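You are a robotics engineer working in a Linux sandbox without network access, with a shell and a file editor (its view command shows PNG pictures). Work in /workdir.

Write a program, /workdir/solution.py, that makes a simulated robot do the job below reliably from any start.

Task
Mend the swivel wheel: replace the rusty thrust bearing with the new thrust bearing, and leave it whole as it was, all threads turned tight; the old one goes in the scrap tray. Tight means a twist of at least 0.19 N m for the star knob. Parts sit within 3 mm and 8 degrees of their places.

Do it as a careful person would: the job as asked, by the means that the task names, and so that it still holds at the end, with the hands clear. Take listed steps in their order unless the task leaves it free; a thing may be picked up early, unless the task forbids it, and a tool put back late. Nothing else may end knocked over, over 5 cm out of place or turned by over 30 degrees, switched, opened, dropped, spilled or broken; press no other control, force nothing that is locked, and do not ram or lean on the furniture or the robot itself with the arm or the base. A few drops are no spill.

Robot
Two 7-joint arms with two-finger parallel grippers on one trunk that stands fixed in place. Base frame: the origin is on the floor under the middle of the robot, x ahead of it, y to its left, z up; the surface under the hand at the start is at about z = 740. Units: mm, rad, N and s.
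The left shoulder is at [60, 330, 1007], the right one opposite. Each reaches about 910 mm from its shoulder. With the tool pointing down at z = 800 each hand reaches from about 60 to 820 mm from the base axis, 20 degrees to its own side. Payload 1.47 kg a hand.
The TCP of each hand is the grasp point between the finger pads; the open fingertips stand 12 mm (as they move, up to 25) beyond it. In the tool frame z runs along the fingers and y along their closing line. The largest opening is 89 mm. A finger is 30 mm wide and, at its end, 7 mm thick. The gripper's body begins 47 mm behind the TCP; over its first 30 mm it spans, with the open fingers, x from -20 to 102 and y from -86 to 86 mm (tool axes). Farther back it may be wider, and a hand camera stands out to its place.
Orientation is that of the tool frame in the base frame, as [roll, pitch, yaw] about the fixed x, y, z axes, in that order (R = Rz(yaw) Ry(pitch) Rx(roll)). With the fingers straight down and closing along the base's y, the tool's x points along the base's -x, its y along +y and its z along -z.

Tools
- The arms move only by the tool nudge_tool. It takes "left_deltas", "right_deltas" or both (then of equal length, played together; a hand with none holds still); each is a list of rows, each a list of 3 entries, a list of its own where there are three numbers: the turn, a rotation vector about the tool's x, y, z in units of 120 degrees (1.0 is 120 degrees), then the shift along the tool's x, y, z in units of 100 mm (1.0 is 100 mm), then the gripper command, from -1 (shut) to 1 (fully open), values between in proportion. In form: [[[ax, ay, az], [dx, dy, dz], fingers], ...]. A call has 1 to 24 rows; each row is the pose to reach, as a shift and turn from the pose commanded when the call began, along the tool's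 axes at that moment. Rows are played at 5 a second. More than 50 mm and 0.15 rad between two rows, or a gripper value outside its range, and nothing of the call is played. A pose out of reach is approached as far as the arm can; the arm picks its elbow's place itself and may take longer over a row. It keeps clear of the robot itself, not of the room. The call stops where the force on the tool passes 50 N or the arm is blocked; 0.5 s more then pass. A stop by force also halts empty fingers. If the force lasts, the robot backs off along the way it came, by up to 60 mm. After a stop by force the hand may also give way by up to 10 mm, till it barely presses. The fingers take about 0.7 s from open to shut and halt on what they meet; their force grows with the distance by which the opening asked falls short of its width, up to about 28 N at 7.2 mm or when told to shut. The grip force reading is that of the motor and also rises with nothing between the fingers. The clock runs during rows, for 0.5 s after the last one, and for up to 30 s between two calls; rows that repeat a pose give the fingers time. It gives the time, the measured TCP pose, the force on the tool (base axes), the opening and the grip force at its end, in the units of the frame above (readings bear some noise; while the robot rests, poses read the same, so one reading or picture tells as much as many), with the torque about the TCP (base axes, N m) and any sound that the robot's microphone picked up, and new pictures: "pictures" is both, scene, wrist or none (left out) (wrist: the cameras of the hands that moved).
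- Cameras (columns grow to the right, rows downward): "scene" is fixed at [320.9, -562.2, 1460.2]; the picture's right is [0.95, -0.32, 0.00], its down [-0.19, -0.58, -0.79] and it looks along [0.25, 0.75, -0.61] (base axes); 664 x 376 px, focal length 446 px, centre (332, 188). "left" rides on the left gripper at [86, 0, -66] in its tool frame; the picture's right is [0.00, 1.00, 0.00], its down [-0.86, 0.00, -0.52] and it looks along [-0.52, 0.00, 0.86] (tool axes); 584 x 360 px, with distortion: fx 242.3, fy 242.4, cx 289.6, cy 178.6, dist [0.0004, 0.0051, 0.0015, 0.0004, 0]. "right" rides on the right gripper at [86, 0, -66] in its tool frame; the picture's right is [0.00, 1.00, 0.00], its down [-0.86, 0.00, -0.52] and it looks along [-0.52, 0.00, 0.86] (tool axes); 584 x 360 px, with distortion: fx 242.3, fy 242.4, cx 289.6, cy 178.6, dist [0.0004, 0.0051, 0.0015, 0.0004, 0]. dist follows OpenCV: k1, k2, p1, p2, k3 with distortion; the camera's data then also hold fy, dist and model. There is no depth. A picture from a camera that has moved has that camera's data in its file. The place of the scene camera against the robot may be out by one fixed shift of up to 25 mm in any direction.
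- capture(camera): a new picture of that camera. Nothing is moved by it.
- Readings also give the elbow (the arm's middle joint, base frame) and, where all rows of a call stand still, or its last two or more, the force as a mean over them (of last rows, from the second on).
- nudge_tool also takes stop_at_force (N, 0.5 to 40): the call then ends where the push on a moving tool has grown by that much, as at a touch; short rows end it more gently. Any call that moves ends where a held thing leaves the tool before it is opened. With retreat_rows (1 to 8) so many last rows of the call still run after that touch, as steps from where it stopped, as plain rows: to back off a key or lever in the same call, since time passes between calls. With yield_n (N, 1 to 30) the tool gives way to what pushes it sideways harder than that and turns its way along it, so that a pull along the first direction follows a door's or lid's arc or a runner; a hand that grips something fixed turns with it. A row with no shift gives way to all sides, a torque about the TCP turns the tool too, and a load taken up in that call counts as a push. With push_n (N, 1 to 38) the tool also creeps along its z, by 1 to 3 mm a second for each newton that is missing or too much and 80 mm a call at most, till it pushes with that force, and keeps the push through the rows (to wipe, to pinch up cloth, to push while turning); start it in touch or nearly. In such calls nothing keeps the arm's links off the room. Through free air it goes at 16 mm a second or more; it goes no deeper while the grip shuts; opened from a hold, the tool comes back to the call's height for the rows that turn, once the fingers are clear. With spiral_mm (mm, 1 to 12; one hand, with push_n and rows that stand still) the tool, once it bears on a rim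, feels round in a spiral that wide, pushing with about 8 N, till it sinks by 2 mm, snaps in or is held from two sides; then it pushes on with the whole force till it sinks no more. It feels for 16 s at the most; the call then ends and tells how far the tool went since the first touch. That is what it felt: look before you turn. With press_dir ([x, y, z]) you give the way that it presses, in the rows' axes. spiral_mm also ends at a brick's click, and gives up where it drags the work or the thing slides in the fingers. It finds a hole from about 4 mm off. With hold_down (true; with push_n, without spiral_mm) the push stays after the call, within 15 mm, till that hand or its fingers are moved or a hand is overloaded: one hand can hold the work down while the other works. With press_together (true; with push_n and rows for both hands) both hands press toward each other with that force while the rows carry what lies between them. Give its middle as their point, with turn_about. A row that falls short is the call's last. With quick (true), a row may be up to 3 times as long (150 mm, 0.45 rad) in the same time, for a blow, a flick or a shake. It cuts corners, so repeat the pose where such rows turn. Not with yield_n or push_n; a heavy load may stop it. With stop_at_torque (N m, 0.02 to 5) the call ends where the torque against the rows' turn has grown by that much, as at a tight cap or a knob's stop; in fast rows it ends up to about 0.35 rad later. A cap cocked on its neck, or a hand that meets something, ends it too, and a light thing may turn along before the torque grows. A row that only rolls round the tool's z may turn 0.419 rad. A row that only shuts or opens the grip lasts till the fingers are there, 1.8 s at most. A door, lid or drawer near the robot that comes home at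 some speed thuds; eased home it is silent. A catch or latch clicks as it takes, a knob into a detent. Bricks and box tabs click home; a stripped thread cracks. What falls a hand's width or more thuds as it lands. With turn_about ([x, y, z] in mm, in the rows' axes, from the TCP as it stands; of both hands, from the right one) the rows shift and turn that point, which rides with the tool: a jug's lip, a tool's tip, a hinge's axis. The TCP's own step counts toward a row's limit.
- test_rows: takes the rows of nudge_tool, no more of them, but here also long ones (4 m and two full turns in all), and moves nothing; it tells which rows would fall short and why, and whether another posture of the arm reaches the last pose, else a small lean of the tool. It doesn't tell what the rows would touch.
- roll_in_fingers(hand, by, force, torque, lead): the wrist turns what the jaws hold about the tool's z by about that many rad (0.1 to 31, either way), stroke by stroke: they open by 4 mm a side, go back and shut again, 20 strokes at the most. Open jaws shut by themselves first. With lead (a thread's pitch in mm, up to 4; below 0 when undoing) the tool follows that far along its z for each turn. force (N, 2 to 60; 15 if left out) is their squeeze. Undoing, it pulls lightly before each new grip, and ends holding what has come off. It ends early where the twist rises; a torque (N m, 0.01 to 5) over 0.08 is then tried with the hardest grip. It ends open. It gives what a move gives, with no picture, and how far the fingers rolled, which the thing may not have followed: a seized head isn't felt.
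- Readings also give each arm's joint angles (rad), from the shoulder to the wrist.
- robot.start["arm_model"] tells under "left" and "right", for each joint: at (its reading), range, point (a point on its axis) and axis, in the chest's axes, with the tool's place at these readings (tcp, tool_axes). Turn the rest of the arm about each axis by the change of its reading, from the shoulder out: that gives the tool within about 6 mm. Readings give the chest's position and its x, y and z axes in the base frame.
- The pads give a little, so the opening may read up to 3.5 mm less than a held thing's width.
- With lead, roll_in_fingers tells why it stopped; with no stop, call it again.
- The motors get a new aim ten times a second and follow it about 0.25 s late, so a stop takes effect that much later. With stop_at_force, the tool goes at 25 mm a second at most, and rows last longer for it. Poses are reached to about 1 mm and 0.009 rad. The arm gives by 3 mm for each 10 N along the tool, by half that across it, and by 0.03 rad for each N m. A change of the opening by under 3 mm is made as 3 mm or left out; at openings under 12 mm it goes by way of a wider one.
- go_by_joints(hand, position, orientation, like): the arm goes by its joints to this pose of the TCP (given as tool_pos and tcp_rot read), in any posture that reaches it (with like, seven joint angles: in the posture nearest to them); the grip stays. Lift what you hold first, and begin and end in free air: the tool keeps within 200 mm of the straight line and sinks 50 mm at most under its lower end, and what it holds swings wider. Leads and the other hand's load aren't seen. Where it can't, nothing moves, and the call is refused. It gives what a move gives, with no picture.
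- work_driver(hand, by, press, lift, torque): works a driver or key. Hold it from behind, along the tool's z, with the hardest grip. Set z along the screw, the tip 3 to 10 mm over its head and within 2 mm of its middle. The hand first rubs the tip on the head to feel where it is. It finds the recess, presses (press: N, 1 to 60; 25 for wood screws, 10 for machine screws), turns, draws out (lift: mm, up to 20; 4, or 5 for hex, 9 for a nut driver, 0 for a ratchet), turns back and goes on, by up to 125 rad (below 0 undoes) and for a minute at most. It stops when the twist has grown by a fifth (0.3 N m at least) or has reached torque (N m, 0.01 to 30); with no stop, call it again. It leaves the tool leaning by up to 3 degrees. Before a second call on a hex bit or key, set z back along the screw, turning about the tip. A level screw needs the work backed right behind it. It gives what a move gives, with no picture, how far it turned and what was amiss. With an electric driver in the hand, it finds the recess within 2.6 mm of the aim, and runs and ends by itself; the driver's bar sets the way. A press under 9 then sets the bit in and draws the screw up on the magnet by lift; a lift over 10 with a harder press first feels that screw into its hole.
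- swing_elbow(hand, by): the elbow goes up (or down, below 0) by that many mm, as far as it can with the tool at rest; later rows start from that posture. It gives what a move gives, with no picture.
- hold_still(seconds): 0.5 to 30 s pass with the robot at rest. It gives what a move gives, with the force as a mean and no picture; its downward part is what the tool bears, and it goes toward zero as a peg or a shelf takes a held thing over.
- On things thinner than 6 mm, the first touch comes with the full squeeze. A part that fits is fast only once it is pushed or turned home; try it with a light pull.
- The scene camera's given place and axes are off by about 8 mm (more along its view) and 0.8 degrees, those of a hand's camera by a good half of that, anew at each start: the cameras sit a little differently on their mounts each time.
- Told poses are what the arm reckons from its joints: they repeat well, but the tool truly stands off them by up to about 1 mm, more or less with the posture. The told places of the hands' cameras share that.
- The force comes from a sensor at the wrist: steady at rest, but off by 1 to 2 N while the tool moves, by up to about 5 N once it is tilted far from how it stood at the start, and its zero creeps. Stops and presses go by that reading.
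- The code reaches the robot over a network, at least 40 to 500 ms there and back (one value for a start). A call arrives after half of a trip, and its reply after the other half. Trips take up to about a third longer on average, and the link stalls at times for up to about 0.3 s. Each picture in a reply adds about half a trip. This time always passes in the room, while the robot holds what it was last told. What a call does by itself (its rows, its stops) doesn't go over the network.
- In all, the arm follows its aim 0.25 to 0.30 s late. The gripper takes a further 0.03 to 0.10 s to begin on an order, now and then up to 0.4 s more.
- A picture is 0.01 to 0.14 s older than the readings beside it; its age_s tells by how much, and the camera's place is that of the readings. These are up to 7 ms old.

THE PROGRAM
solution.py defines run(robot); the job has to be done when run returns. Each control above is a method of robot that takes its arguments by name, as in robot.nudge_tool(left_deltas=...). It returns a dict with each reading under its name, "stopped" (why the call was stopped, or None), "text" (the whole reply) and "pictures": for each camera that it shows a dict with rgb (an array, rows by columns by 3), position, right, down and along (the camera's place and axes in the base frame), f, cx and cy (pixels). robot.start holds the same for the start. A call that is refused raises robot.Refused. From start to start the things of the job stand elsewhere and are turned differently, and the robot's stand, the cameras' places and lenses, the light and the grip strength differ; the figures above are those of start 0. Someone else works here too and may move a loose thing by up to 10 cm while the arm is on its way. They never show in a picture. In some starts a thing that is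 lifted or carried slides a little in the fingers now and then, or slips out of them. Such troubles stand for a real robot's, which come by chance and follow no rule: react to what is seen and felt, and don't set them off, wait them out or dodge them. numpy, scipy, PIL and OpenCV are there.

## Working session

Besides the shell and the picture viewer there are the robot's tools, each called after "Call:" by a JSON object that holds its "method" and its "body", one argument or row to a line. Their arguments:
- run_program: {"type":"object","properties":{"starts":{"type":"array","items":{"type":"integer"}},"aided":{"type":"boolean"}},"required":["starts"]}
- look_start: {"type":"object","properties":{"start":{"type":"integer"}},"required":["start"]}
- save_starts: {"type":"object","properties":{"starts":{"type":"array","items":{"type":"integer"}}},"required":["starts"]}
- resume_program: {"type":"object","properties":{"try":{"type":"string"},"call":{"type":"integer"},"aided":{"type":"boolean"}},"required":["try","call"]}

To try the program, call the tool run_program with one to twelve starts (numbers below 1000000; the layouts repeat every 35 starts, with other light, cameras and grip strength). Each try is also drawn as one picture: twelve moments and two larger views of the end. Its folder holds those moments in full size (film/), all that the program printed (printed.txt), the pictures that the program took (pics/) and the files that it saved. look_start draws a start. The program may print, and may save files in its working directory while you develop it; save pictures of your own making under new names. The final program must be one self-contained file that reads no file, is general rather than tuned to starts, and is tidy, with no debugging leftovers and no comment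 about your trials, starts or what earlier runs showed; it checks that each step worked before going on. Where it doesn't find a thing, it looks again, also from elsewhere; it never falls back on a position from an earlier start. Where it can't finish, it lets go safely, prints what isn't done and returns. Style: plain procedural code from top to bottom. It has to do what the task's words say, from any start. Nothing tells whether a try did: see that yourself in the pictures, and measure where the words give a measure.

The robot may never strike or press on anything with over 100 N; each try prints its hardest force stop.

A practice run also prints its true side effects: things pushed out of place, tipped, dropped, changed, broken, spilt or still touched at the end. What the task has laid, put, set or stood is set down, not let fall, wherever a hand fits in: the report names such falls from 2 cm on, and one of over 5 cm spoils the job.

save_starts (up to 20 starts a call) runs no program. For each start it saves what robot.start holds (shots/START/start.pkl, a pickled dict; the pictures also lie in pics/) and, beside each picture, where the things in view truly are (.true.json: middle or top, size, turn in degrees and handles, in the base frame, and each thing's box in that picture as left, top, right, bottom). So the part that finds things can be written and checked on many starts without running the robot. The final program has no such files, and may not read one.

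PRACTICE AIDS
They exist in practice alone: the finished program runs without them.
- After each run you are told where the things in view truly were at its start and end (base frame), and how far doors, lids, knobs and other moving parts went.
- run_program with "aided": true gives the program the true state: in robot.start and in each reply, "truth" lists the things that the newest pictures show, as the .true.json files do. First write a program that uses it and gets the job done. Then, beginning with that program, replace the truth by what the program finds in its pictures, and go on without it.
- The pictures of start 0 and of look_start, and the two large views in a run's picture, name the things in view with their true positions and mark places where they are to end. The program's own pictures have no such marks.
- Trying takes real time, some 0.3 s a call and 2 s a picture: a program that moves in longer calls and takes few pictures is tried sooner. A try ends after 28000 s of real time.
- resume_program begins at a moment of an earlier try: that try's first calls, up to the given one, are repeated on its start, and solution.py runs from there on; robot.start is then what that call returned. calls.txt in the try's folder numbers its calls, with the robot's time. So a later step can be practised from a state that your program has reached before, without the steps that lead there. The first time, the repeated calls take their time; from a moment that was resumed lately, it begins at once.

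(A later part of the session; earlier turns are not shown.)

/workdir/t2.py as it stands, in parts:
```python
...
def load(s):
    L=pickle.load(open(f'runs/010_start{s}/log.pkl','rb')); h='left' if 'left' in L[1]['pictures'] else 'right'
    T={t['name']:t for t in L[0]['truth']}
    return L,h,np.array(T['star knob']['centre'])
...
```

Call:
{"method": "run_program", "body": {
  "starts": [525,526,527,528,529,530,531,532,533,534,535,536]
}}

```text
start 525: the program ran to its end; ended at 752 s after 232 calls; force stops 0; side effects: none; picture: runs/032_start525/film.png
truly, at the start (base frame, mm): new thrust bearing middle [594.0, 264.0, 758.0], turned -144.0 degrees; swivel bracket middle [575.0, 115.0, 898.0], turned -90.0 degrees; height collar middle [575.0, 100.0, 925.0], turned -90.0 degrees; star knob middle [575.0, 100.0, 945.0], turned -90.0 degrees; rusty thrust bearing middle [575.0, 100.0, 871.0], turned -90.0 degrees; scrap top [575.0, -125.0, 756.0], turned -90.0 degrees
truly, at the end (base frame, mm): new thrust bearing middle [575.0, 100.0, 871.0], turned -143.0 degrees; swivel bracket middle [575.0, 114.0, 898.0], turned -90.0 degrees; height collar middle [575.0, 100.0, 925.0], turned -109.0 degrees; star knob middle [575.0, 100.0, 945.0], turned 74.0 degrees; rusty thrust bearing middle [573.0, -128.0, 762.0], turned -105.0 degrees; scrap top [575.0, -125.0, 756.0], turned -90.0 degrees
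Trying again: the fingers missed the knob.
The new bearing is in, the knob is tight, and the rusty bearing is in the tray.

start 526: the program ran to its end; ended at 755 s after 234 calls; force stops 0; side effects: none; picture: runs/032_start526/film.png
truly, at the start (base frame, mm): new thrust bearing middle [505.0, 0.0, 758.0], turned -109.0 degrees; swivel bracket middle [575.0, 15.0, 898.0], turned -90.0 degrees; height collar middle [575.0, 0.0, 925.0], turned -90.0 degrees; star knob middle [575.0, 0.0, 945.0], turned -90.0 degrees; rusty thrust bearing middle [575.0, 0.0, 871.0], turned -90.0 degrees; scrap top [575.0, -225.0, 756.0], turned -90.0 degrees
truly, at the end (base frame, mm): new thrust bearing middle [575.0, 0.0, 871.0], turned -123.0 degrees; swivel bracket middle [575.0, 14.0, 898.0], turned -90.0 degrees; height collar middle [575.0, 0.0, 925.0], turned -81.0 degrees; star knob middle [575.0, 0.0, 945.0], turned 61.0 degrees; rusty thrust bearing middle [578.0, -226.0, 762.0], turned 150.0 degrees; scrap top [575.0, -225.0, 756.0], turned -90.0 degrees
The new bearing is in, the knob is tight, and the rusty bearing is in the tray.

start 527: the program ran to its end; ended at 715 s after 225 calls; force stops 0; side effects: none; picture: runs/032_start527/film.png
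truly, at the start (base frame, mm): new thrust bearing middle [613.0, 139.0, 758.0], turned 131.0 degrees; swivel bracket middle [575.0, 65.0, 898.0], turned -90.0 degrees; height collar middle [575.0, 50.0, 925.0], turned -90.0 degrees; star knob middle [575.0, 50.0, 945.0], turned -90.0 degrees; rusty thrust bearing middle [575.0, 50.0, 871.0], turned -90.0 degrees; scrap top [575.0, -175.0, 756.0], turned -90.0 degrees; swivel wheel fork middle [575.0, 18.0, 848.0], turned -90.0 degrees
truly, at the end (base frame, mm): new thrust bearing middle [575.0, 50.0, 871.0], turned 131.0 degrees; swivel bracket middle [575.0, 64.0, 898.0], turned -90.0 degrees; height collar middle [575.0, 50.0, 925.0], turned -105.0 degrees; star knob middle [575.0, 50.0, 945.0], turned 143.0 degrees; rusty thrust bearing middle [572.0, -176.0, 762.0], turned -104.0 degrees; scrap top [575.0, -175.0, 756.0], turned -90.0 degrees
The new bearing is in, the knob is tight, and the rusty bearing is in the tray.

start 528: the program ran to its end; ended at 695 s after 228 calls; force stops 0; side effects: none; picture: runs/032_start528/film.png
truly, at the start (base frame, mm): new thrust bearing middle [575.0, 171.0, 758.0], turned -127.0 degrees; swivel bracket middle [575.0, 115.0, 898.0], turned -90.0 degrees; height collar middle [575.0, 100.0, 925.0], turned -90.0 degrees; star knob middle [575.0, 100.0, 945.0], turned -90.0 degrees; rusty thrust bearing middle [575.0, 100.0, 871.0], turned -90.0 degrees; scrap top [575.0, -125.0, 756.0], turned -90.0 degrees; swivel wheel fork middle [575.0, 68.0, 848.0], turned -90.0 degrees
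truly, at the end (base frame, mm): new thrust bearing middle [575.0, 100.0, 871.0], turned -133.0 degrees; swivel bracket middle [575.0, 114.0, 898.0], turned -91.0 degrees; height collar middle [575.0, 100.0, 925.0], turned -114.0 degrees; star knob middle [575.0, 100.0, 945.0], turned 148.0 degrees; rusty thrust bearing middle [573.0, -126.0, 762.0], turned -104.0 degrees; scrap top [575.0, -125.0, 756.0], turned -90.0 degrees
The new bearing is in, the knob is tight, and the rusty bearing is in the tray.

start 529: the program ran to its end; ended at 1027 s after 337 calls; force stops 0; side effects: none; picture: runs/032_start529/film.png
truly, at the start (base frame, mm): new thrust bearing middle [493.0, 186.0, 758.0], turned 124.0 degrees; swivel bracket middle [575.0, 115.0, 898.0], turned -90.0 degrees; height collar middle [575.0, 100.0, 925.0], turned -90.0 degrees; star knob middle [575.0, 100.0, 945.0], turned -90.0 degrees; rusty thrust bearing middle [575.0, 100.0, 871.0], turned -90.0 degrees; scrap top [575.0, -125.0, 756.0], turned -90.0 degrees; swivel wheel fork middle [575.0, 68.0, 848.0], turned -90.0 degrees
truly, at the end (base frame, mm): new thrust bearing middle [575.0, 100.0, 871.0], turned 126.0 degrees; swivel bracket middle [575.0, 114.0, 898.0], turned -90.0 degrees; height collar middle [575.0, 100.0, 925.0], turned -92.0 degrees; star knob middle [575.0, 100.0, 945.0], turned 150.0 degrees; rusty thrust bearing middle [573.0, -128.0, 762.0], turned -90.0 degrees; scrap top [575.0, -125.0, 756.0], turned -90.0 degrees
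Trying again: the bracket slipped out of the fingers.
The new bearing is in, the knob is tight, and the rusty bearing is in the tray.

start 530: the program ran to its end; ended at 747 s after 223 calls; force stops 0; side effects: none; picture: runs/032_start530/film.png
truly, at the start (base frame, mm): new thrust bearing middle [516.0, 201.0, 758.0], turned 131.0 degrees; swivel bracket middle [625.0, 65.0, 898.0], turned -90.0 degrees; height collar middle [625.0, 50.0, 925.0], turned -90.0 degrees; star knob middle [625.0, 50.0, 945.0], turned -90.0 degrees; rusty thrust bearing middle [625.0, 50.0, 871.0], turned -90.0 degrees; scrap top [625.0, -175.0, 756.0], turned -90.0 degrees; swivel wheel fork middle [625.0, 18.0, 848.0], turned -90.0 degrees
truly, at the end (base frame, mm): new thrust bearing middle [625.0, 50.0, 871.0], turned 130.0 degrees; swivel bracket middle [625.0, 64.0, 898.0], turned -90.0 degrees; height collar middle [625.0, 50.0, 925.0], turned -91.0 degrees; star knob middle [625.0, 50.0, 945.0], turned 145.0 degrees; rusty thrust bearing middle [624.0, -177.0, 762.0], turned -120.0 degrees; scrap top [625.0, -175.0, 756.0], turned -90.0 degrees
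The new bearing is in, the knob is tight, and the rusty bearing is in the tray.

start 531: the program ran to its end; ended at 721 s after 215 calls; force stops 0; side effects: none; picture: runs/032_start531/film.png
truly, at the start (base frame, mm): new thrust bearing middle [610.0, 85.0, 758.0], turned -63.0 degrees; swivel bracket middle [575.0, -35.0, 898.0], turned -90.0 degrees; height collar middle [575.0, -50.0, 925.0], turned -90.0 degrees; star knob middle [575.0, -50.0, 945.0], turned -90.0 degrees; rusty thrust bearing middle [575.0, -50.0, 871.0], turned -90.0 degrees; scrap top [575.0, -275.0, 756.0], turned -90.0 degrees; swivel wheel fork middle [575.0, -82.0, 848.0], turned -90.0 degrees
truly, at the end (base frame, mm): new thrust bearing middle [575.0, -50.0, 871.0], turned -60.0 degrees; swivel bracket middle [575.0, -36.0, 898.0], turned -90.0 degrees; height collar middle [575.0, -50.0, 925.0], turned -90.0 degrees; star knob middle [575.0, -50.0, 945.0], turned -120.0 degrees; rusty thrust bearing middle [578.0, -277.0, 762.0], turned -90.0 degrees; scrap top [575.0, -275.0, 756.0], turned -90.0 degrees
The new bearing is in, the knob is tight, and the rusty bearing is in the tray.

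start 532: the program ran to its end; ended at 711 s after 220 calls; force stops 0; side effects: none; picture: runs/032_start532/film.png
truly, at the start (base frame, mm): new thrust bearing middle [698.0, 239.0, 758.0], turned 136.0 degrees; swivel bracket middle [675.0, 65.0, 898.0], turned -90.0 degrees; height collar middle [675.0, 50.0, 925.0], turned -90.0 degrees; star knob middle [675.0, 50.0, 945.0], turned -90.0 degrees; rusty thrust bearing middle [675.0, 50.0, 871.0], turned -90.0 degrees; scrap top [675.0, -175.0, 756.0], turned -90.0 degrees
truly, at the end (base frame, mm): new thrust bearing middle [675.0, 50.0, 871.0], turned 135.0 degrees; swivel bracket middle [675.0, 65.0, 898.0], turned -90.0 degrees; height collar middle [675.0, 50.0, 925.0], turned -91.0 degrees; star knob middle [675.0, 51.0, 945.0], turned 147.0 degrees; rusty thrust bearing middle [673.0, -174.0, 762.0], turned -120.0 degrees; scrap top [675.0, -175.0, 756.0], turned -90.0 degrees
The new bearing is in, the knob is tight, and the rusty bearing is in the tray.

start 533: the program ran to its end; ended at 798 s after 267 calls; force stops 0; side effects: none; picture: runs/032_start533/film.png
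truly, at the start (base frame, mm): new thrust bearing middle [604.0, 54.0, 758.0], turned 40.0 degrees; swivel bracket middle [675.0, 65.0, 898.0], turned -90.0 degrees; height collar middle [675.0, 50.0, 925.0], turned -90.0 degrees; star knob middle [675.0, 50.0, 945.0], turned -90.0 degrees; rusty thrust bearing middle [675.0, 50.0, 871.0], turned -90.0 degrees; scrap top [675.0, -175.0, 756.0], turned -90.0 degrees
truly, at the end (base frame, mm): new thrust bearing middle [675.0, 50.0, 871.0], turned 59.0 degrees; swivel bracket middle [675.0, 64.0, 898.0], turned -90.0 degrees; height collar middle [675.0, 50.0, 925.0], turned -91.0 degrees; star knob middle [675.0, 50.0, 945.0], turned -69.0 degrees; rusty thrust bearing middle [675.0, -173.0, 762.0], turned -150.0 degrees; scrap top [675.0, -175.0, 756.0], turned -90.0 degrees
Trying again: the new bearing slipped out of the fingers.
The new bearing is in, the knob is tight, and the rusty bearing is in the tray.

start 534: the program ran to its end; ended at 767 s after 252 calls; force stops 0; side effects: none; picture: runs/032_start534/film.png
truly, at the start (base frame, mm): new thrust bearing middle [693.0, 37.0, 758.0], turned 28.0 degrees; swivel bracket middle [675.0, -35.0, 898.0], turned -90.0 degrees; height collar middle [675.0, -50.0, 925.0], turned -90.0 degrees; star knob middle [675.0, -50.0, 945.0], turned -90.0 degrees; rusty thrust bearing middle [675.0, -50.0, 871.0], turned -90.0 degrees; scrap top [675.0, -275.0, 756.0], turned -90.0 degrees
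truly, at the end (base frame, mm): new thrust bearing middle [675.0, -50.0, 871.0], turned 29.0 degrees; swivel bracket middle [675.0, -36.0, 898.0], turned -89.0 degrees; height collar middle [675.0, -50.0, 925.0], turned -87.0 degrees; star knob middle [675.0, -50.0, 945.0], turned -160.0 degrees; rusty thrust bearing middle [676.0, -273.0, 762.0], turned 50.0 degrees; scrap top [675.0, -275.0, 756.0], turned -90.0 degrees
The new bearing is in, the knob is tight, and the rusty bearing is in the tray.

start 535: the program ran to its end; ended at 818 s after 237 calls; force stops 0; side effects: none; picture: runs/032_start535/film.png
truly, at the start (base frame, mm): new thrust bearing middle [571.0, 19.0, 758.0], turned 95.0 degrees; swivel bracket middle [575.0, -35.0, 898.0], turned -90.0 degrees; height collar middle [575.0, -50.0, 925.0], turned -90.0 degrees; star knob middle [575.0, -50.0, 945.0], turned -90.0 degrees; rusty thrust bearing middle [575.0, -50.0, 871.0], turned -90.0 degrees; scrap top [575.0, -275.0, 756.0], turned -90.0 degrees
truly, at the end (base frame, mm): new thrust bearing middle [575.0, -50.0, 871.0], turned 125.0 degrees; swivel bracket middle [575.0, -36.0, 898.0], turned -90.0 degrees; height collar middle [575.0, -50.0, 925.0], turned -83.0 degrees; star knob middle [575.0, -50.0, 945.0], turned -157.0 degrees; rusty thrust bearing middle [577.0, -276.0, 762.0], turned -90.0 degrees; scrap top [575.0, -275.0, 756.0], turned -90.0 degrees
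Trying again: the fingers missed the collar.
The new bearing is in, the knob is tight, and the rusty bearing is in the tray.

start 536: the program ran to its end; ended at 809 s after 228 calls; force stops 0; side effects: none; picture: runs/032_start536/film.png
truly, at the start (base frame, mm): new thrust bearing middle [517.0, 56.0, 758.0], turned -85.0 degrees; swivel bracket middle [625.0, 15.0, 898.0], turned -90.0 degrees; height collar middle [625.0, 0.0, 925.0], turned -90.0 degrees; star knob middle [625.0, 0.0, 945.0], turned -90.0 degrees; rusty thrust bearing middle [625.0, 0.0, 871.0], turned -90.0 degrees; scrap top [625.0, -225.0, 756.0], turned -90.0 degrees; swivel wheel fork middle [625.0, -32.0, 848.0], turned -90.0 degrees
truly, at the end (base frame, mm): new thrust bearing middle [625.0, 0.0, 871.0], turned -90.0 degrees; swivel bracket middle [626.0, 14.0, 898.0], turned -91.0 degrees; height collar middle [625.0, 0.0, 925.0], turned -104.0 degrees; star knob middle [625.0, 0.0, 945.0], turned 132.0 degrees; rusty thrust bearing middle [629.0, -222.0, 762.0], turned -120.0 degrees; scrap top [625.0, -225.0, 756.0], turned -90.0 degrees
Trying again: the fingers missed the collar.
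The new bearing is in, the knob is tight, and the rusty bearing is in the tray.
```

```bash
cd /workdir; for s in 525 535 536; do echo == $s; grep -n roll_in runs/032_start$s/calls.txt | tr '\n' ';'; echo; ls runs/032_start$s/pics/*.png | xargs -n1 basename | tr '\n' ' '; echo; done; cat mont.py; python3 - <<'EOF'
import json,glob
for s in (525,535,536):
    print(s)
    for f in sorted(glob.glob(f'/workdir/runs/032_start{s}/pics/*.json'))[3:]:
        d=json.load(open(f)); print('  ',f.split('/')[-1][:-5], [round(x) for x in d['position']], end=';')
    print()
EOF
```

```text
== 525
35:35 131.2 s roll_in_fingers;37:37 195.0 s roll_in_fingers;39:39 256.5 s roll_in_fingers;220:220 646.6 s roll_in_fingers;222:222 713.4 s roll_in_fingers;224:224 737.5 s roll_in_fingers;
000_left.png 000_right.png 000_scene.png 006_left.png 008_left.png 011_left.png 013_left.png 016_left.png 018_left.png 024_left.png 027_left.png 034_left.png 037_left.png 055_left.png 059_left.png 066_left.png 069_left.png 075_left.png 078_left.png 085_left.png 090_left.png 096_left.png 099_left.png 106_left.png 111_left.png 117_left.png 120_left.png 127_left.png 128_left.png 133_left.png 138_left.png 143_left.png 153_left.png 157_left.png 162_left.png 168_left.png 177_left.png 182_left.png 187_left.png 191_left.png 200_left.png 204_left.png 212_left.png 215_left.png 217_left.png 219_left.png 224_left.png 230_left.png 243_left.png 261_left.png 
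== 535
35:35 142.1 s roll_in_fingers;37:37 207.6 s roll_in_fingers;39:39 270.0 s roll_in_fingers;225:225 709.9 s roll_in_fingers;227:227 775.1 s roll_in_fingers;229:229 800.5 s roll_in_fingers;
000_left.png 000_right.png 000_scene.png 006_right.png 009_right.png 011_right.png 014_right.png 017_right.png 020_right.png 025_right.png 028_right.png 037_right.png 040_right.png 056_right.png 059_right.png 066_right.png 069_right.png 075_right.png 078_right.png 085_right.png 089_right.png 095_right.png 098_right.png 105_right.png 108_right.png 114_right.png 117_right.png 123_right.png 124_right.png 132_right.png 134_right.png 136_right.png 142_right.png 147_right.png 157_right.png 161_right.png 166_right.png 172_right.png 182_right.png 185_right.png 193_right.png 195_right.png 198_right.png 200_right.png 205_right.png 210_right.png 219_right.png 223_right.png 229_right.png 234_right.png 250_right.png 267_right.png 
== 536
38:38 144.6 s roll_in_fingers;40:40 209.3 s roll_in_fingers;42:42 272.1 s roll_in_fingers;216:216 699.5 s roll_in_fingers;218:218 765.8 s roll_in_fingers;220:220 791.3 s roll_in_fingers;
000_left.png 000_right.png 000_scene.png 006_right.png 009_right.png 011_right.png 014_right.png 017_right.png 020_right.png 024_right.png 028_right.png 036_right.png 042_right.png 060_right.png 063_right.png 070_right.png 073_right.png 079_right.png 082_right.png 089_right.png 093_right.png 099_right.png 102_right.png 109_right.png 111_right.png 117_right.png 121_right.png 128_right.png 129_right.png 134_right.png 140_right.png 144_right.png 154_right.png 156_right.png 161_right.png 167_right.png 177_right.png 180_right.png 188_right.png 190_right.png 193_right.png 195_right.png 200_right.png 204_right.png 213_right.png 216_right.png 222_right.png 226_right.png 242_right.png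 259_right.png 
import sys,cv2,numpy as np
def mont(files,out,cols,scale=1.0):
    ims=[cv2.imread(f) if isinstance(f,str) else f for f in files]
    ims=[cv2.resize(i,None,fx=scale,fy=scale,interpolation=cv2.INTER_CUBIC if scale>1 else cv2.INTER_AREA) for i in ims]
    h=max(i.shape[0] for i in ims);w=max(i.shape[1] for i in ims)
    rows=(len(ims)+cols-1)//cols
    M=np.zeros((rows*h,cols*w,3),np.uint8)
    for k,i in enumerate(ims):
        M[k//cols*h:k//cols*h+i.shape[0],k%cols*w:k%cols*w+i.shape[1]]=i
    cv2.imwrite(out,M)
if __name__=='__main__':
    mont(sys.argv[4:],sys.argv[1],int(sys.argv[2]),float(sys.argv[3]))
525
   006_left [306, 154, 1203];   008_left [306, 154, 1203];   011_left [437, 120, 1090];   013_left [490, 93, 1054];   016_left [583, 14, 1055];   018_left [660, 109, 1057];   024_left [643, 8, 993];   027_left [633, -165, 1030];   034_left [671, 223, 900];   037_left [664, 327, 906];   055_left [514, 161, 1067];   059_left [368, 184, 889];   066_left [368, 184, 889];   069_left [552, 184, 1057];   075_left [551, 183, 1052];   078_left [390, 87, 878];   085_left [390, 87, 877];   090_left [660, 115, 1025];   096_left [660, 115, 1058];   099_left [477, 200, 888];   106_left [476, 200, 888];   111_left [579, 106, 1048];   117_left [580, 105, 1093];   120_left [584, -120, 938];   127_left [580, -122, 944];   128_left [580, -122, 944];   133_left [668, 307, 891];   138_left [667, 308, 884];   143_left [649, 143, 1046];   153_left [649, 144, 1011];   157_left [476, 200, 887];   162_left [477, 201, 883];   168_left [661, 115, 1060];   177_left [661, 115, 1025];   182_left [475, -1, 877];   187_left [475, -1, 873];   191_left [661, 100, 1049];   200_left [661, 100, 1056];   204_left [477, 102, 884];   212_left [509, 94, 946];   215_left [465, 169, 913];   217_left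 [412, 269, 913];   219_left [394, 262, 885];   224_left [394, 261, 879];   230_left [546, 181, 1058];   243_left [507, 47, 1065];   261_left [652, 62, 1060];
535
   006_right [307, -152, 1203];   009_right [307, -152, 1203];   011_right [445, -67, 1092];   014_right [491, -49, 1055];   017_right [576, 38, 1057];   020_right [662, -48, 1058];   025_right [720, -286, 1000];   028_right [608, -419, 1003];   037_right [579, 153, 870];   040_right [449, 151, 918];   056_right [492, -76, 1067];   059_right [304, -39, 892];   066_right [303, -40, 890];   069_right [492, -27, 1059];   075_right [492, -26, 1055];   078_right [307, -116, 881];   085_right [307, -116, 880];   089_right [489, -36, 1027];   095_right [489, -35, 1060];   098_right [304, 61, 891];   105_right [305, 61, 890];   108_right [569, -42, 1050];   114_right [570, -43, 1093];   117_right [569, -268, 937];   123_right [574, -271, 942];   124_right [574, -271, 942];   132_right [571, 121, 866];   134_right [572, 126, 852];   136_right [572, 121, 865];   142_right [572, 126, 846];   147_right [523, 43, 1010];   157_right [523, 43, 964];   161_right [304, 61, 890];   166_right [304, 62, 884];   172_right [489, -35, 1060];   182_right [488, -34, 1021];   185_right [307, -116, 880];   193_right [275, -103, 953];   195_right [310, -203, 927];   198_right [321, -86, 865];   200_right [428, -174, 868];   205_right [428, -175, 863];   210_right [653, -4, 1037];   219_right [653, -4, 1045];   223_right [467, 4, 886];   229_right [465, 1, 880];   234_right [493, -23, 1058];   250_right [577, -135, 1069];   267_right [653, -10, 1060];
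536
   006_right [306, -154, 1204];   009_right [306, -154, 1204];   011_right [494, -25, 1091];   014_right [537, -2, 1056];   017_right [622, 87, 1057];   020_right [710, 4, 1057];   024_right [770, -233, 1004];   028_right [661, -366, 1006];   036_right [535, 8, 932];   042_right [599, 105, 916];   060_right [542, -29, 1066];   063_right [354, 2, 889];   070_right [351, 1, 889];   073_right [540, 23, 1060];   079_right [540, 24, 1054];   082_right [356, -76, 878];   089_right [355, -77, 879];   093_right [526, 15, 1014];   099_right [526, 14, 1047];   102_right [331, 101, 876];   109_right [331, 101, 876];   111_right [516, 30, 948];   117_right [514, 29, 993];   121_right [545, -143, 838];   128_right [548, -141, 840];   129_right [548, -141, 840];   134_right [454, 118, 891];   140_right [454, 118, 887];   144_right [562, 63, 1049];   154_right [563, 63, 1014];   156_right [344, 101, 890];   161_right [344, 102, 884];   167_right [537, 17, 1075];   177_right [536, 15, 1035];   180_right [355, -76, 880];   188_right [321, -67, 956];   190_right [270, -45, 911];   193_right [361, 25, 904];   195_right [361, 14, 880];   200_right [360, 15, 875];   204_right [624, 88, 1049];   213_right [623, 88, 1057];   216_right [426, 86, 887];   222_right [424, 84, 879];   226_right [540, 23, 1056];   242_right [627, -85, 1067];   259_right [699, 41, 1062];
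```

```bash
cd /workdir && python3 mont.py /tmp/miss.png 4 0.6 runs/032_start525/pics/{066,204,212,219}_left.png runs/032_start535/pics/{085,185,193,200}_right.png runs/032_start536/pics/{089,180,188,195}_right.png
```

```text
(no output)
```

View /tmp/miss.png

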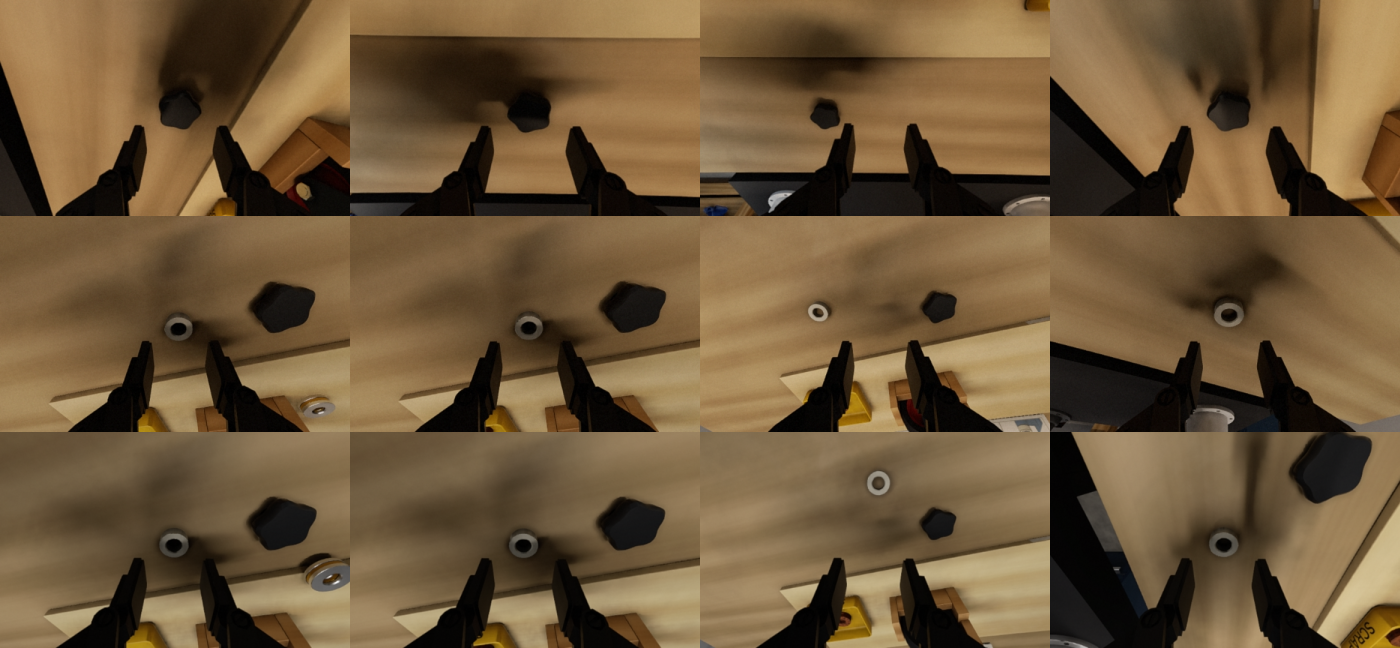

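Call:
{"method": "run_program", "body": {
  "starts": [537,538,539,540,541,542,543,544,545,546,547,548]
}}

```text
start 537: the program ran to its end; ended at 787 s after 226 calls; force stops 0; side effects: none; picture: runs/033_start537/film.png
truly, at the start (base frame, mm): new thrust bearing middle [553.0, 285.0, 758.0], turned -109.0 degrees; swivel bracket middle [625.0, 165.0, 898.0], turned -90.0 degrees; height collar middle [625.0, 150.0, 925.0], turned -90.0 degrees; star knob middle [625.0, 150.0, 945.0], turned -90.0 degrees; rusty thrust bearing middle [625.0, 150.0, 871.0], turned -90.0 degrees; scrap top [625.0, -75.0, 756.0], turned -90.0 degrees; swivel wheel fork middle [625.0, 118.0, 848.0], turned -90.0 degrees
truly, at the end (base frame, mm): new thrust bearing middle [625.0, 150.0, 871.0], turned -110.0 degrees; swivel bracket middle [625.0, 164.0, 898.0], turned -91.0 degrees; height collar middle [625.0, 150.0, 925.0], turned -105.0 degrees; star knob middle [625.0, 150.0, 945.0], turned 153.0 degrees; rusty thrust bearing middle [623.0, -76.0, 762.0], turned -90.0 degrees; scrap top [625.0, -75.0, 756.0], turned -90.0 degrees
The new bearing is in, the knob is tight, and the rusty bearing is in the tray.

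start 538: the program ran to its end; ended at 792 s after 242 calls; force stops 0; side effects: none; picture: runs/033_start538/film.png
truly, at the start (base frame, mm): new thrust bearing middle [500.0, -62.0, 758.0], turned -32.0 degrees; swivel bracket middle [575.0, 15.0, 898.0], turned -90.0 degrees; height collar middle [575.0, 0.0, 925.0], turned -90.0 degrees; star knob middle [575.0, 0.0, 945.0], turned -90.0 degrees; rusty thrust bearing middle [575.0, 0.0, 871.0], turned -90.0 degrees; scrap top [575.0, -225.0, 756.0], turned -90.0 degrees; swivel wheel fork middle [575.0, -32.0, 848.0], turned -90.0 degrees
truly, at the end (base frame, mm): new thrust bearing middle [575.0, 0.0, 871.0], turned -28.0 degrees; swivel bracket middle [575.0, 14.0, 898.0], turned -89.0 degrees; height collar middle [576.0, 0.0, 925.0], turned -126.0 degrees; star knob middle [575.0, 0.0, 945.0], turned 62.0 degrees; rusty thrust bearing middle [579.0, -227.0, 762.0], turned 150.0 degrees; scrap top [575.0, -225.0, 756.0], turned -90.0 degrees
The new bearing is in, the knob is tight, and the rusty bearing is in the tray.

start 539: the program ran to its end; ended at 746 s after 224 calls; force stops 0; side effects: none; picture: runs/033_start539/film.png
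truly, at the start (base frame, mm): new thrust bearing middle [479.0, 252.0, 758.0], turned -125.0 degrees; swivel bracket middle [575.0, 65.0, 898.0], turned -90.0 degrees; height collar middle [575.0, 50.0, 925.0], turned -90.0 degrees; star knob middle [575.0, 50.0, 945.0], turned -90.0 degrees; rusty thrust bearing middle [575.0, 50.0, 871.0], turned -90.0 degrees; scrap top [575.0, -175.0, 756.0], turned -90.0 degrees; swivel wheel fork middle [575.0, 18.0, 848.0], turned -90.0 degrees
truly, at the end (base frame, mm): new thrust bearing middle [575.0, 50.0, 871.0], turned -120.0 degrees; swivel bracket middle [575.0, 64.0, 898.0], turned -91.0 degrees; height collar middle [575.0, 50.0, 925.0], turned -89.0 degrees; star knob middle [575.0, 50.0, 945.0], turned 128.0 degrees; rusty thrust bearing middle [573.0, -174.0, 762.0], turned -120.0 degrees; scrap top [575.0, -175.0, 756.0], turned -90.0 degrees
The new bearing is in, the knob is tight, and the rusty bearing is in the tray.

start 540: the program ran to its end; ended at 727 s after 226 calls; force stops 0; side effects: none; picture: runs/033_start540/film.png
truly, at the start (base frame, mm): new thrust bearing middle [559.0, 235.0, 758.0], turned -29.0 degrees; swivel bracket middle [575.0, 65.0, 898.0], turned -90.0 degrees; height collar middle [575.0, 50.0, 925.0], turned -90.0 degrees; star knob middle [575.0, 50.0, 945.0], turned -90.0 degrees; rusty thrust bearing middle [575.0, 50.0, 871.0], turned -90.0 degrees; scrap top [575.0, -175.0, 756.0], turned -90.0 degrees
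truly, at the end (base frame, mm): new thrust bearing middle [575.0, 50.0, 871.0], turned -29.0 degrees; swivel bracket middle [575.0, 65.0, 898.0], turned -92.0 degrees; height collar middle [575.0, 50.0, 925.0], turned -94.0 degrees; star knob middle [575.0, 50.0, 945.0], turned 143.0 degrees; rusty thrust bearing middle [574.0, -178.0, 762.0], turned -105.0 degrees; scrap top [575.0, -175.0, 756.0], turned -90.0 degrees
The new bearing is in, the knob is tight, and the rusty bearing is in the tray.

start 541: the program ran to its end; ended at 715 s after 226 calls; force stops 0; side effects: none; picture: runs/033_start541/film.png
truly, at the start (base frame, mm): new thrust bearing middle [472.0, 128.0, 758.0], turned 83.0 degrees; swivel bracket middle [575.0, 65.0, 898.0], turned -90.0 degrees; height collar middle [575.0, 50.0, 925.0], turned -90.0 degrees; star knob middle [575.0, 50.0, 945.0], turned -90.0 degrees; rusty thrust bearing middle [575.0, 50.0, 871.0], turned -90.0 degrees; scrap top [575.0, -175.0, 756.0], turned -90.0 degrees; swivel wheel fork middle [575.0, 18.0, 848.0], turned -90.0 degrees
truly, at the end (base frame, mm): new thrust bearing middle [575.0, 50.0, 871.0], turned 85.0 degrees; swivel bracket middle [575.0, 64.0, 898.0], turned -91.0 degrees; height collar middle [575.0, 50.0, 925.0], turned -98.0 degrees; star knob middle [575.0, 50.0, 945.0], turned 145.0 degrees; rusty thrust bearing middle [574.0, -176.0, 762.0], turned -105.0 degrees; scrap top [575.0, -175.0, 756.0], turned -90.0 degrees
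The new bearing is in, the knob is tight, and the rusty bearing is in the tray.

start 542: the program ran to its end; ended at 803 s after 241 calls; force stops 0; side effects: none; picture: runs/033_start542/film.png
truly, at the start (base frame, mm): new thrust bearing middle [602.0, 323.0, 758.0], turned -72.0 degrees; swivel bracket middle [575.0, 165.0, 898.0], turned -90.0 degrees; height collar middle [575.0, 150.0, 925.0], turned -90.0 degrees; star knob middle [575.0, 150.0, 945.0], turned -90.0 degrees; rusty thrust bearing middle [575.0, 150.0, 871.0], turned -90.0 degrees; scrap top [575.0, -75.0, 756.0], turned -90.0 degrees
truly, at the end (base frame, mm): new thrust bearing middle [575.0, 150.0, 871.0], turned -71.0 degrees; swivel bracket middle [575.0, 164.0, 898.0], turned -91.0 degrees; height collar middle [575.0, 150.0, 925.0], turned -102.0 degrees; star knob middle [575.0, 150.0, 945.0], turned 152.0 degrees; rusty thrust bearing middle [573.0, -78.0, 762.0], turned -90.0 degrees; scrap top [575.0, -75.0, 756.0], turned -90.0 degrees
The new bearing is in, the knob is tight, and the rusty bearing is in the tray.

start 543: the program ran to its end; ended at 758 s after 238 calls; force stops 0; side effects: none; picture: runs/033_start543/film.png
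truly, at the start (base frame, mm): new thrust bearing middle [502.0, -12.0, 758.0], turned 142.0 degrees; swivel bracket middle [575.0, 15.0, 898.0], turned -90.0 degrees; height collar middle [575.0, 0.0, 925.0], turned -90.0 degrees; star knob middle [575.0, 0.0, 945.0], turned -90.0 degrees; rusty thrust bearing middle [575.0, 0.0, 871.0], turned -90.0 degrees; scrap top [575.0, -225.0, 756.0], turned -90.0 degrees; swivel wheel fork middle [575.0, -32.0, 848.0], turned -90.0 degrees
truly, at the end (base frame, mm): new thrust bearing middle [575.0, 0.0, 871.0], turned 122.0 degrees; swivel bracket middle [575.0, 14.0, 898.0], turned -91.0 degrees; height collar middle [575.0, 0.0, 925.0], turned -80.0 degrees; star knob middle [575.0, 0.0, 945.0], turned 63.0 degrees; rusty thrust bearing middle [580.0, -228.0, 762.0], turned 151.0 degrees; scrap top [575.0, -225.0, 756.0], turned -90.0 degrees
The new bearing is in, the knob is tight, and the rusty bearing is in the tray.

start 544: the program ran to its end; ended at 843 s after 242 calls; force stops 0; side effects: none; picture: runs/033_start544/film.png
truly, at the start (base frame, mm): new thrust bearing middle [557.0, 68.0, 758.0], turned 32.0 degrees; swivel bracket middle [575.0, 15.0, 898.0], turned -90.0 degrees; height collar middle [575.0, 0.0, 925.0], turned -90.0 degrees; star knob middle [575.0, 0.0, 945.0], turned -90.0 degrees; rusty thrust bearing middle [575.0, 0.0, 871.0], turned -90.0 degrees; scrap top [575.0, -225.0, 756.0], turned -90.0 degrees; swivel wheel fork middle [575.0, -32.0, 848.0], turned -90.0 degrees
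truly, at the end (base frame, mm): new thrust bearing middle [575.0, 0.0, 871.0], turned 46.0 degrees; swivel bracket middle [574.0, 15.0, 898.0], turned -88.0 degrees; height collar middle [575.0, 0.0, 925.0], turned -72.0 degrees; star knob middle [575.0, 0.0, 945.0], turned 62.0 degrees; rusty thrust bearing middle [579.0, -225.0, 762.0], turned 150.0 degrees; scrap top [575.0, -225.0, 756.0], turned -90.0 degrees
The new bearing is in, the knob is tight, and the rusty bearing is in the tray.

start 545: the program ran to its end; ended at 1500 s after 634 calls; force stops 0; side effects: ca worn was dropped, not set down; picture: runs/033_start545/film.png
truly, at the start (base frame, mm): new thrust bearing middle [532.0, 321.0, 758.0], turned -149.0 degrees; swivel bracket middle [575.0, 115.0, 898.0], turned -90.0 degrees; height collar middle [575.0, 100.0, 925.0], turned -90.0 degrees; star knob middle [575.0, 100.0, 945.0], turned -90.0 degrees; rusty thrust bearing middle [575.0, 100.0, 871.0], turned -90.0 degrees; scrap top [575.0, -125.0, 756.0], turned -90.0 degrees; swivel wheel fork middle [575.0, 68.0, 848.0], turned -90.0 degrees; scrap tray middle [575.0, -125.0, 766.0], turned -90.0 degrees
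truly, at the end (base frame, mm): swivel bracket middle [390.0, 0.0, 761.0], turned -90.0 degrees; height collar middle [390.0, 199.0, 746.0], turned -90.0 degrees; star knob middle [390.0, 99.0, 753.0], turned 33.0 degrees; rusty thrust bearing middle [570.0, -53.0, 772.0], turned -98.0 degrees; scrap top [575.0, -125.0, 756.0], turned -90.0 degrees
Trying again: the rusty bearing slipped out of the fingers.
Trying again: there is no room to take the rusty bearing.
Trying again: there is no room to take the rusty bearing.
Trying again: there is no room to take the rusty bearing.
Stopped: the rusty bearing isn't to be seen. Not done: rusty bearing to the tray, new bearing to the stem, bracket to the stem, collar to the stem, knob to the stem, tightening the knob.

start 546: the program ran to its end; ended at 731 s after 243 calls; force stops 0; side effects: none; picture: runs/033_start546/film.png
truly, at the start (base frame, mm): new thrust bearing middle [441.0, 275.0, 746.0], turned -31.0 degrees; swivel bracket middle [625.0, 165.0, 898.0], turned -90.0 degrees; height collar middle [625.0, 150.0, 925.0], turned -90.0 degrees; star knob middle [625.0, 150.0, 945.0], turned -90.0 degrees; rusty thrust bearing middle [625.0, 150.0, 871.0], turned -90.0 degrees; scrap top [625.0, -75.0, 756.0], turned -90.0 degrees; swivel wheel fork middle [625.0, 118.0, 848.0], turned -90.0 degrees; scrap tray middle [625.0, -75.0, 766.0], turned -90.0 degrees
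truly, at the end (base frame, mm): new thrust bearing middle [625.0, 150.0, 871.0], turned -30.0 degrees; swivel bracket middle [625.0, 164.0, 898.0], turned -92.0 degrees; height collar middle [625.0, 150.0, 925.0], turned -106.0 degrees; star knob middle [625.0, 150.0, 945.0], turned 154.0 degrees; rusty thrust bearing middle [621.0, -78.0, 762.0], turned -90.0 degrees; scrap top [625.0, -75.0, 756.0], turned -90.0 degrees
The new bearing is in, the knob is tight, and the rusty bearing is in the tray.

start 547: the program ran to its end; ended at 735 s after 223 calls; force stops 0; side effects: none; picture: runs/033_start547/film.png
truly, at the start (base frame, mm): new thrust bearing middle [583.0, 113.0, 758.0], turned 152.0 degrees; swivel bracket middle [675.0, 165.0, 898.0], turned -90.0 degrees; height collar middle [675.0, 150.0, 925.0], turned -90.0 degrees; star knob middle [675.0, 150.0, 945.0], turned -90.0 degrees; rusty thrust bearing middle [675.0, 150.0, 871.0], turned -90.0 degrees; scrap top [675.0, -75.0, 756.0], turned -90.0 degrees
truly, at the end (base frame, mm): new thrust bearing middle [675.0, 149.0, 871.0], turned 151.0 degrees; swivel bracket middle [675.0, 164.0, 898.0], turned -89.0 degrees; height collar middle [675.0, 149.0, 925.0], turned -89.0 degrees; star knob middle [675.0, 150.0, 945.0], turned -60.0 degrees; rusty thrust bearing middle [673.0, -76.0, 762.0], turned -105.0 degrees; scrap top [675.0, -75.0, 756.0], turned -90.0 degrees
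The new bearing is in, the knob is tight, and the rusty bearing is in the tray.

start 548: the program ran to its end; ended at 745 s after 224 calls; force stops 0; side effects: none; picture: runs/033_start548/film.png
truly, at the start (base frame, mm): new thrust bearing middle [497.0, -70.0, 758.0], turned -39.0 degrees; swivel bracket middle [575.0, -35.0, 898.0], turned -90.0 degrees; height collar middle [575.0, -50.0, 925.0], turned -90.0 degrees; star knob middle [575.0, -50.0, 945.0], turned -90.0 degrees; rusty thrust bearing middle [575.0, -50.0, 871.0], turned -90.0 degrees; scrap top [575.0, -275.0, 756.0], turned -90.0 degrees
truly, at the end (base frame, mm): new thrust bearing middle [575.0, -50.0, 871.0], turned -59.0 degrees; swivel bracket middle [575.0, -36.0, 898.0], turned -90.0 degrees; height collar middle [575.0, -50.0, 925.0], turned -105.0 degrees; star knob middle [575.0, -50.0, 945.0], turned 59.0 degrees; rusty thrust bearing middle [577.0, -278.0, 762.0], turned -90.0 degrees; scrap top [575.0, -275.0, 756.0], turned -90.0 degrees
The new bearing is in, the knob is tight, and the rusty bearing is in the tray.
```

```bash
cd /workdir; ls runs/033_start545/pics/*.png | xargs -n1 basename | tr '\n' ' ' | cut -c1-1400
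```

```text
000_left.png 000_right.png 000_scene.png 006_left.png 009_left.png 011_left.png 014_left.png 017_left.png 020_left.png 025_left.png 028_left.png 033_left.png 036_left.png 053_left.png 057_left.png 064_left.png 068_left.png 073_left.png 078_left.png 084_left.png 090_left.png 095_left.png 100_left.png 106_left.png 109_left.png 114_left.png 121_left.png 123_left.png 125_left.png 127_left.png 130_left.png 132_left.png 135_left.png 138_left.png 142_left.png 145_left.png 147_left.png 149_left.png 153_left.png 156_left.png 159_left.png 162_left.png 165_left.png 170_left.png 172_left.png 175_left.png 179_left.png 184_left.png 188_left.png 192_left.png 194_left.png 196_left.png 201_left.png 205_left.png 209_left.png 212_left.png 214_left.png 216_left.png 220_left.png 224_left.png 229_left.png 231_left.png 234_left.png 237_left.png 239_left.png 242_left.png 247_left.png 251_left.png 254_left.png 258_left.png 260_left.png 264_left.png 269_left.png 274_left.png 278_left.png 280_left.png 284_left.png 289_left.png 291_left.png 293_left.png 295_left.png 298_left.png 300_left.png 304_left.png 308_left.png 312_left.png 315_left.png 320_left.png 322_left.png 328_left.png 332_left.png 336_left.png 338_left.png 340_left.png 344_left.png 348_left.png 352_left.png 355_left.png 357_left.png 361_left.png 363_left.png 367_left.png 371_left.png 375_left.png 378_left.png 382_left.png 384_left.png 387_lef
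```

View /workdir/runs/033_start545/film.png

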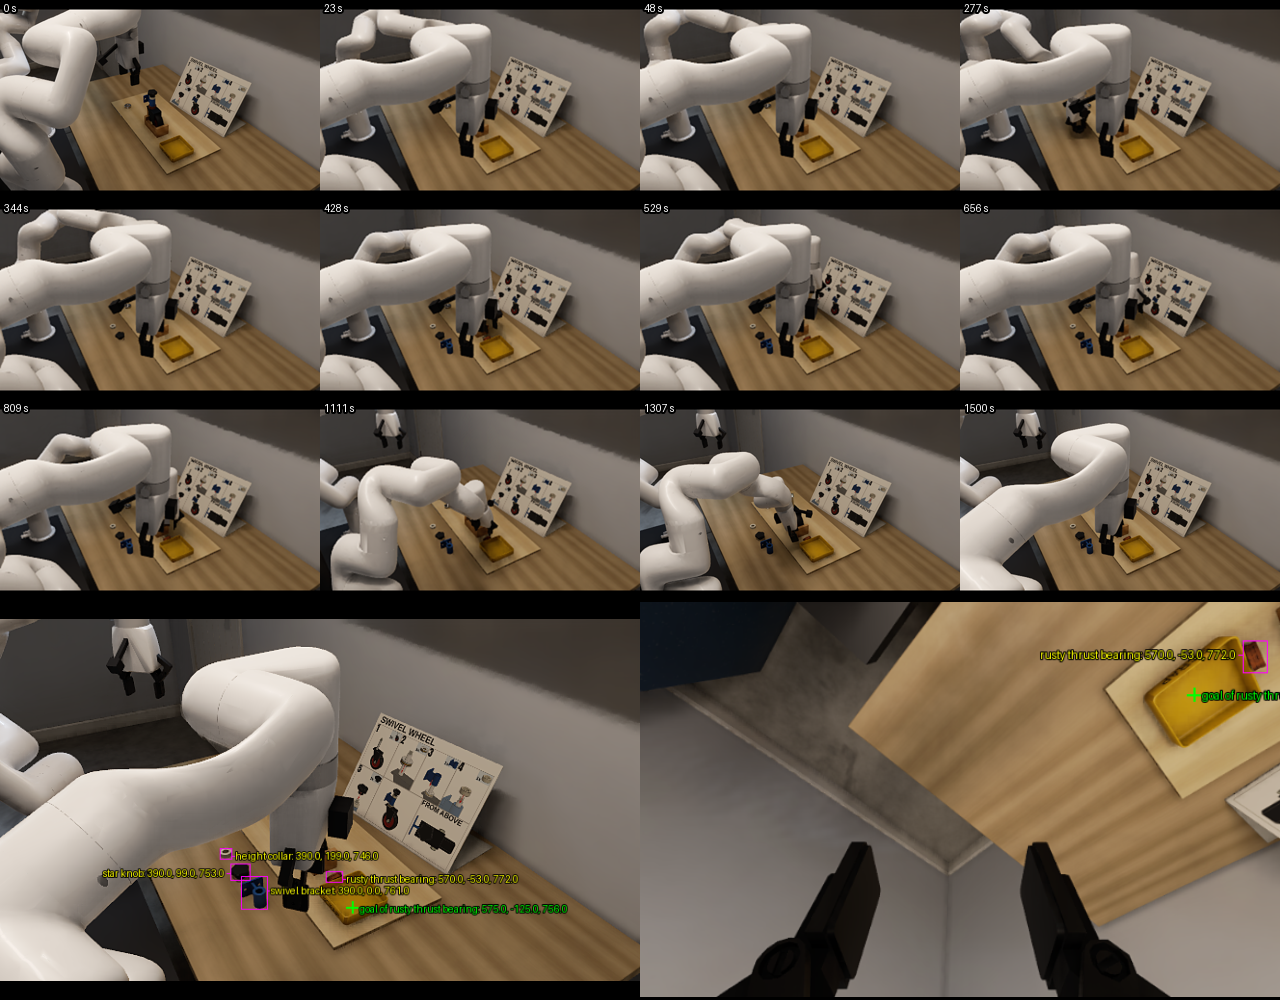

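```bash
cd /workdir && python3 mont.py /tmp/m545.png 4 0.6 runs/033_start545/pics/{109,114,121,123,125,127,130,132,135,138,142,145}_left.png; sed -n '98,125p' runs/033_start545/calls.txt | tr '\n' ';'; echo; cat off.py; cat sim2.py; cat inj.py
```

```text
98 384.0 s nudge_tool;99 385.9 s nudge_tool;100 388.6 s nudge_tool;101 389.7 s nudge_tool;102 391.8 s nudge_tool;103 392.9 s nudge_tool;104 397.5 s nudge_tool;105 398.6 s nudge_tool;106 402.9 s nudge_tool;107 403.9 s nudge_tool;108 406.4 s nudge_tool;109 407.4 s nudge_tool;110 410.4 s nudge_tool;111 411.5 s nudge_tool;112 413.3 s nudge_tool;113 415.9 s nudge_tool;114 417.0 s nudge_tool;115 419.3 s swing_elbow;116 421.8 s nudge_tool;117 422.9 s nudge_tool;118 426.9 s nudge_tool;119 428.0 s nudge_tool;120 429.1 s nudge_tool;121 431.8 s nudge_tool;122 434.2 s nudge_tool;123 435.4 s nudge_tool;124 440.1 s nudge_tool;125 441.2 s nudge_tool;
"""offline helpers for rec.pkl"""
import main as M, pickle, json, numpy as np, cv2, glob
from mont import mont
np.set_printoptions(precision=1,suppress=True,linewidth=200)
NAMES = {"rusty bearing": "rusty thrust bearing", "new bearing": "new thrust bearing", "collar": "height collar","bracket": "swivel bracket", "knob": "star knob", "tray": "scrap tray"}
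def rundir(r): return sorted(glob.glob(f'runs/{r}*'))[0]
def recs(r): 
    R=pickle.load(open(rundir(r)+'/rec.pkl','rb'))
    for x in R: x['dir']=rundir(r)
    return R
def loadpic(d,n,cam):
    calls=[int(l.split()[0]) for l in open(d+'/log.txt') if "'pictures': 'wrist'" in l]
    files=sorted((f[:-4] for f in glob.glob(d+'/pics/*.png') if 'scene' not in f and '/000_' not in f),key=lambda f:int(f.split('/')[-1].split('_')[0]))
    f=files[calls.index(n)]
    c=json.load(open(f+'.json')); c['rgb']=cv2.imread(f+'.png')[...,::-1].copy(); return c
def restore(rec):
    import copy
    M.job.clear(); M.job.update({'missed stances':[],**copy.deepcopy(rec['job'])})
    pic=loadpic(rec['dir'],*rec['pic'])
    M.job['now']['pictures']={rec['pic'][1]:pic}
    return pic
def viewof(rec,mask_held=True):
    pic=restore(rec); j=M.job
    v=M.make_view(pic,M.chained(M.tool_pose(),j['mounts'][j['hand']]))
    v=M.masked(v,M.gripper_hulls(float(M.reading('grip_width')))[5:],M.tool_pose())
    if j['held'] and mask_held: v=M.masked(v,M.THINGS[j['held']]['hulls'],M.chained(M.tool_pose(),j['hold']))
    return v
def centre(name,pose):
    c=M.placed(M.THINGS[name]['corners'],pose); return (c.min(0)+c.max(0))/2
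def truepose(rec,name,rot=np.eye(3)):
    t=rec['truth'].get(NAMES[name])
    if not t: return None
    return rot,np.array(t['centre'])-centre(name,(rot,np.zeros(3)))
def draw(view,items,size=420,pad=18,gamma=0.7,text=''):
    px=[M.visible_edges(view,m,p)[1] for m,p,*_ in items]
    a=np.vstack(px); H,W=view['free'].shape
    x0,y0=np.clip(a.min(0)-pad,0,[W-20,H-20]).astype(int); x1,y1=np.clip(a.max(0)+pad,[x0+10,y0+10],[W,H]).astype(int)
    k=size/max(x1-x0,y1-y0)
    im=(255*(view['rgb'][y0:y1,x0:x1,::-1]/255)**gamma).astype(np.uint8)
    im=cv2.resize(im,None,fx=k,fy=k,interpolation=cv2.INTER_CUBIC)
    for p,it,col in zip(px,items,[(0,255,0),(0,0,255),(255,0,0)]):
        if len(it)>2 and not it[2]: continue
        for u,v in p: cv2.circle(im,(int((u-x0+.5)*k),int((v-y0+.5)*k)),1,col,-1)
    cv2.putText(im,text,(3,14),0,0.45,(255,255,255))
    return im
"""random drop poses: can the planner finish?"""
from sim import *
rng=np.random.default_rng(int(sys.argv[1])); bad=0; N=int(sys.argv[2])
for k in range(N):
    X,Y=setup(int(rng.integers(35))); o=J['stack'][1]
    name=rng.choice(['knob','collar','bracket','rusty bearing','new bearing']); m=M.THINGS[name]
    park={'knob':(-185,0),'collar':(-185,-100),'bracket':(-185,100)}
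    for n,p in park.items(): M.note(n,(np.eye(3),o+[*p,M.TABLE]))
    M.note('rusty bearing',(np.eye(3),np.array([X,Y-225,756.])))
    if name!='new bearing' and name!='rusty bearing': M.note('new bearing',(np.eye(3),o.copy()))
    del J['places'][name]; H=M.height_map(0)
    while True:
        spot=o+[rng.normal(-70,90),rng.normal(-110 if name[0]=='r' else 0,90),0]
        if k%12==0 and name in('rusty bearing','collar'): spot=o+[0,-40,0]
        down=m['rests'][0 if rng.random()<.5 else rng.integers(len(m['rests']))]
        R=M.turn(M.UP,rng.random()*6.3)@M.turn_onto(np.array(down,float),-M.UP)
        ok=False
        for lv in M.levels_at(name,spot):
            pose=M.resting(m,R,spot,lv); P=M.placed(m['corners'],pose)
            if abs(H[M.cells(P)].max()-lv)<1 and abs(H[M.cells(spot[None])][0]-lv)<1 and spot[0]>320: ok=True; break
        if ok: break
    M.note(name,pose); goal='tray' if name[0]=='r' else 'stem'
    try: M.transfer(name,goal); r=''
    except (M.Mishap,M.Stuck) as e: r='FAIL'; bad+=1
    if r or len(LOG)>6: print(r,X,Y,name,np.round(spot-o)[:2],np.round(down,1),len(LOG),*[l[:44] for l in LOG[:3]],flush=True)
print('bad',bad,'of',N)


# ======== drop injection (practice only)
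import random as _rnd
_P = 0.08
_getattr = _Proxy.__getattr__


def _inject(self, control):
    inner = _getattr(self, control)

    def call(**k):
        key = job["hand"] + "_deltas"
        rows = k.get(key)
        if control == "nudge_tool" and job["held"] and "push_n" not in k and np.abs(rows[-1][1]).max() > 0.15 and _D["drops"] < 2 and _D["rng"].random() < _P:
            _D["drops"] += 1
            cut = _D["rng"].randrange(len(rows))
            wide = float(np.clip((reading("grip_width") + 7) / 44.5 - 1, -1, 1))
            rows = rows[:cut] + [[r[0], r[1], wide] for r in (rows[cut:] + [rows[-1]] * 3)[:3]]
            _log("INJECTED DROP", job["held"], cut)
            inner(**{key: rows[:24]})
            r = dict(inner(**{key: [[[0, 0, 0], [0, 0, 0], -1]]}))
            r["stopped"] = "the held thing left"
            return r
        return inner(**k)
    return call


_Proxy.__getattr__ = _inject
_run0 = run


def run(robot):
    _D.update(drops=0, rng=_rnd.Random(int(robot.start["pictures"]["scene"]["rgb"].sum())))
    _run0(robot)
```

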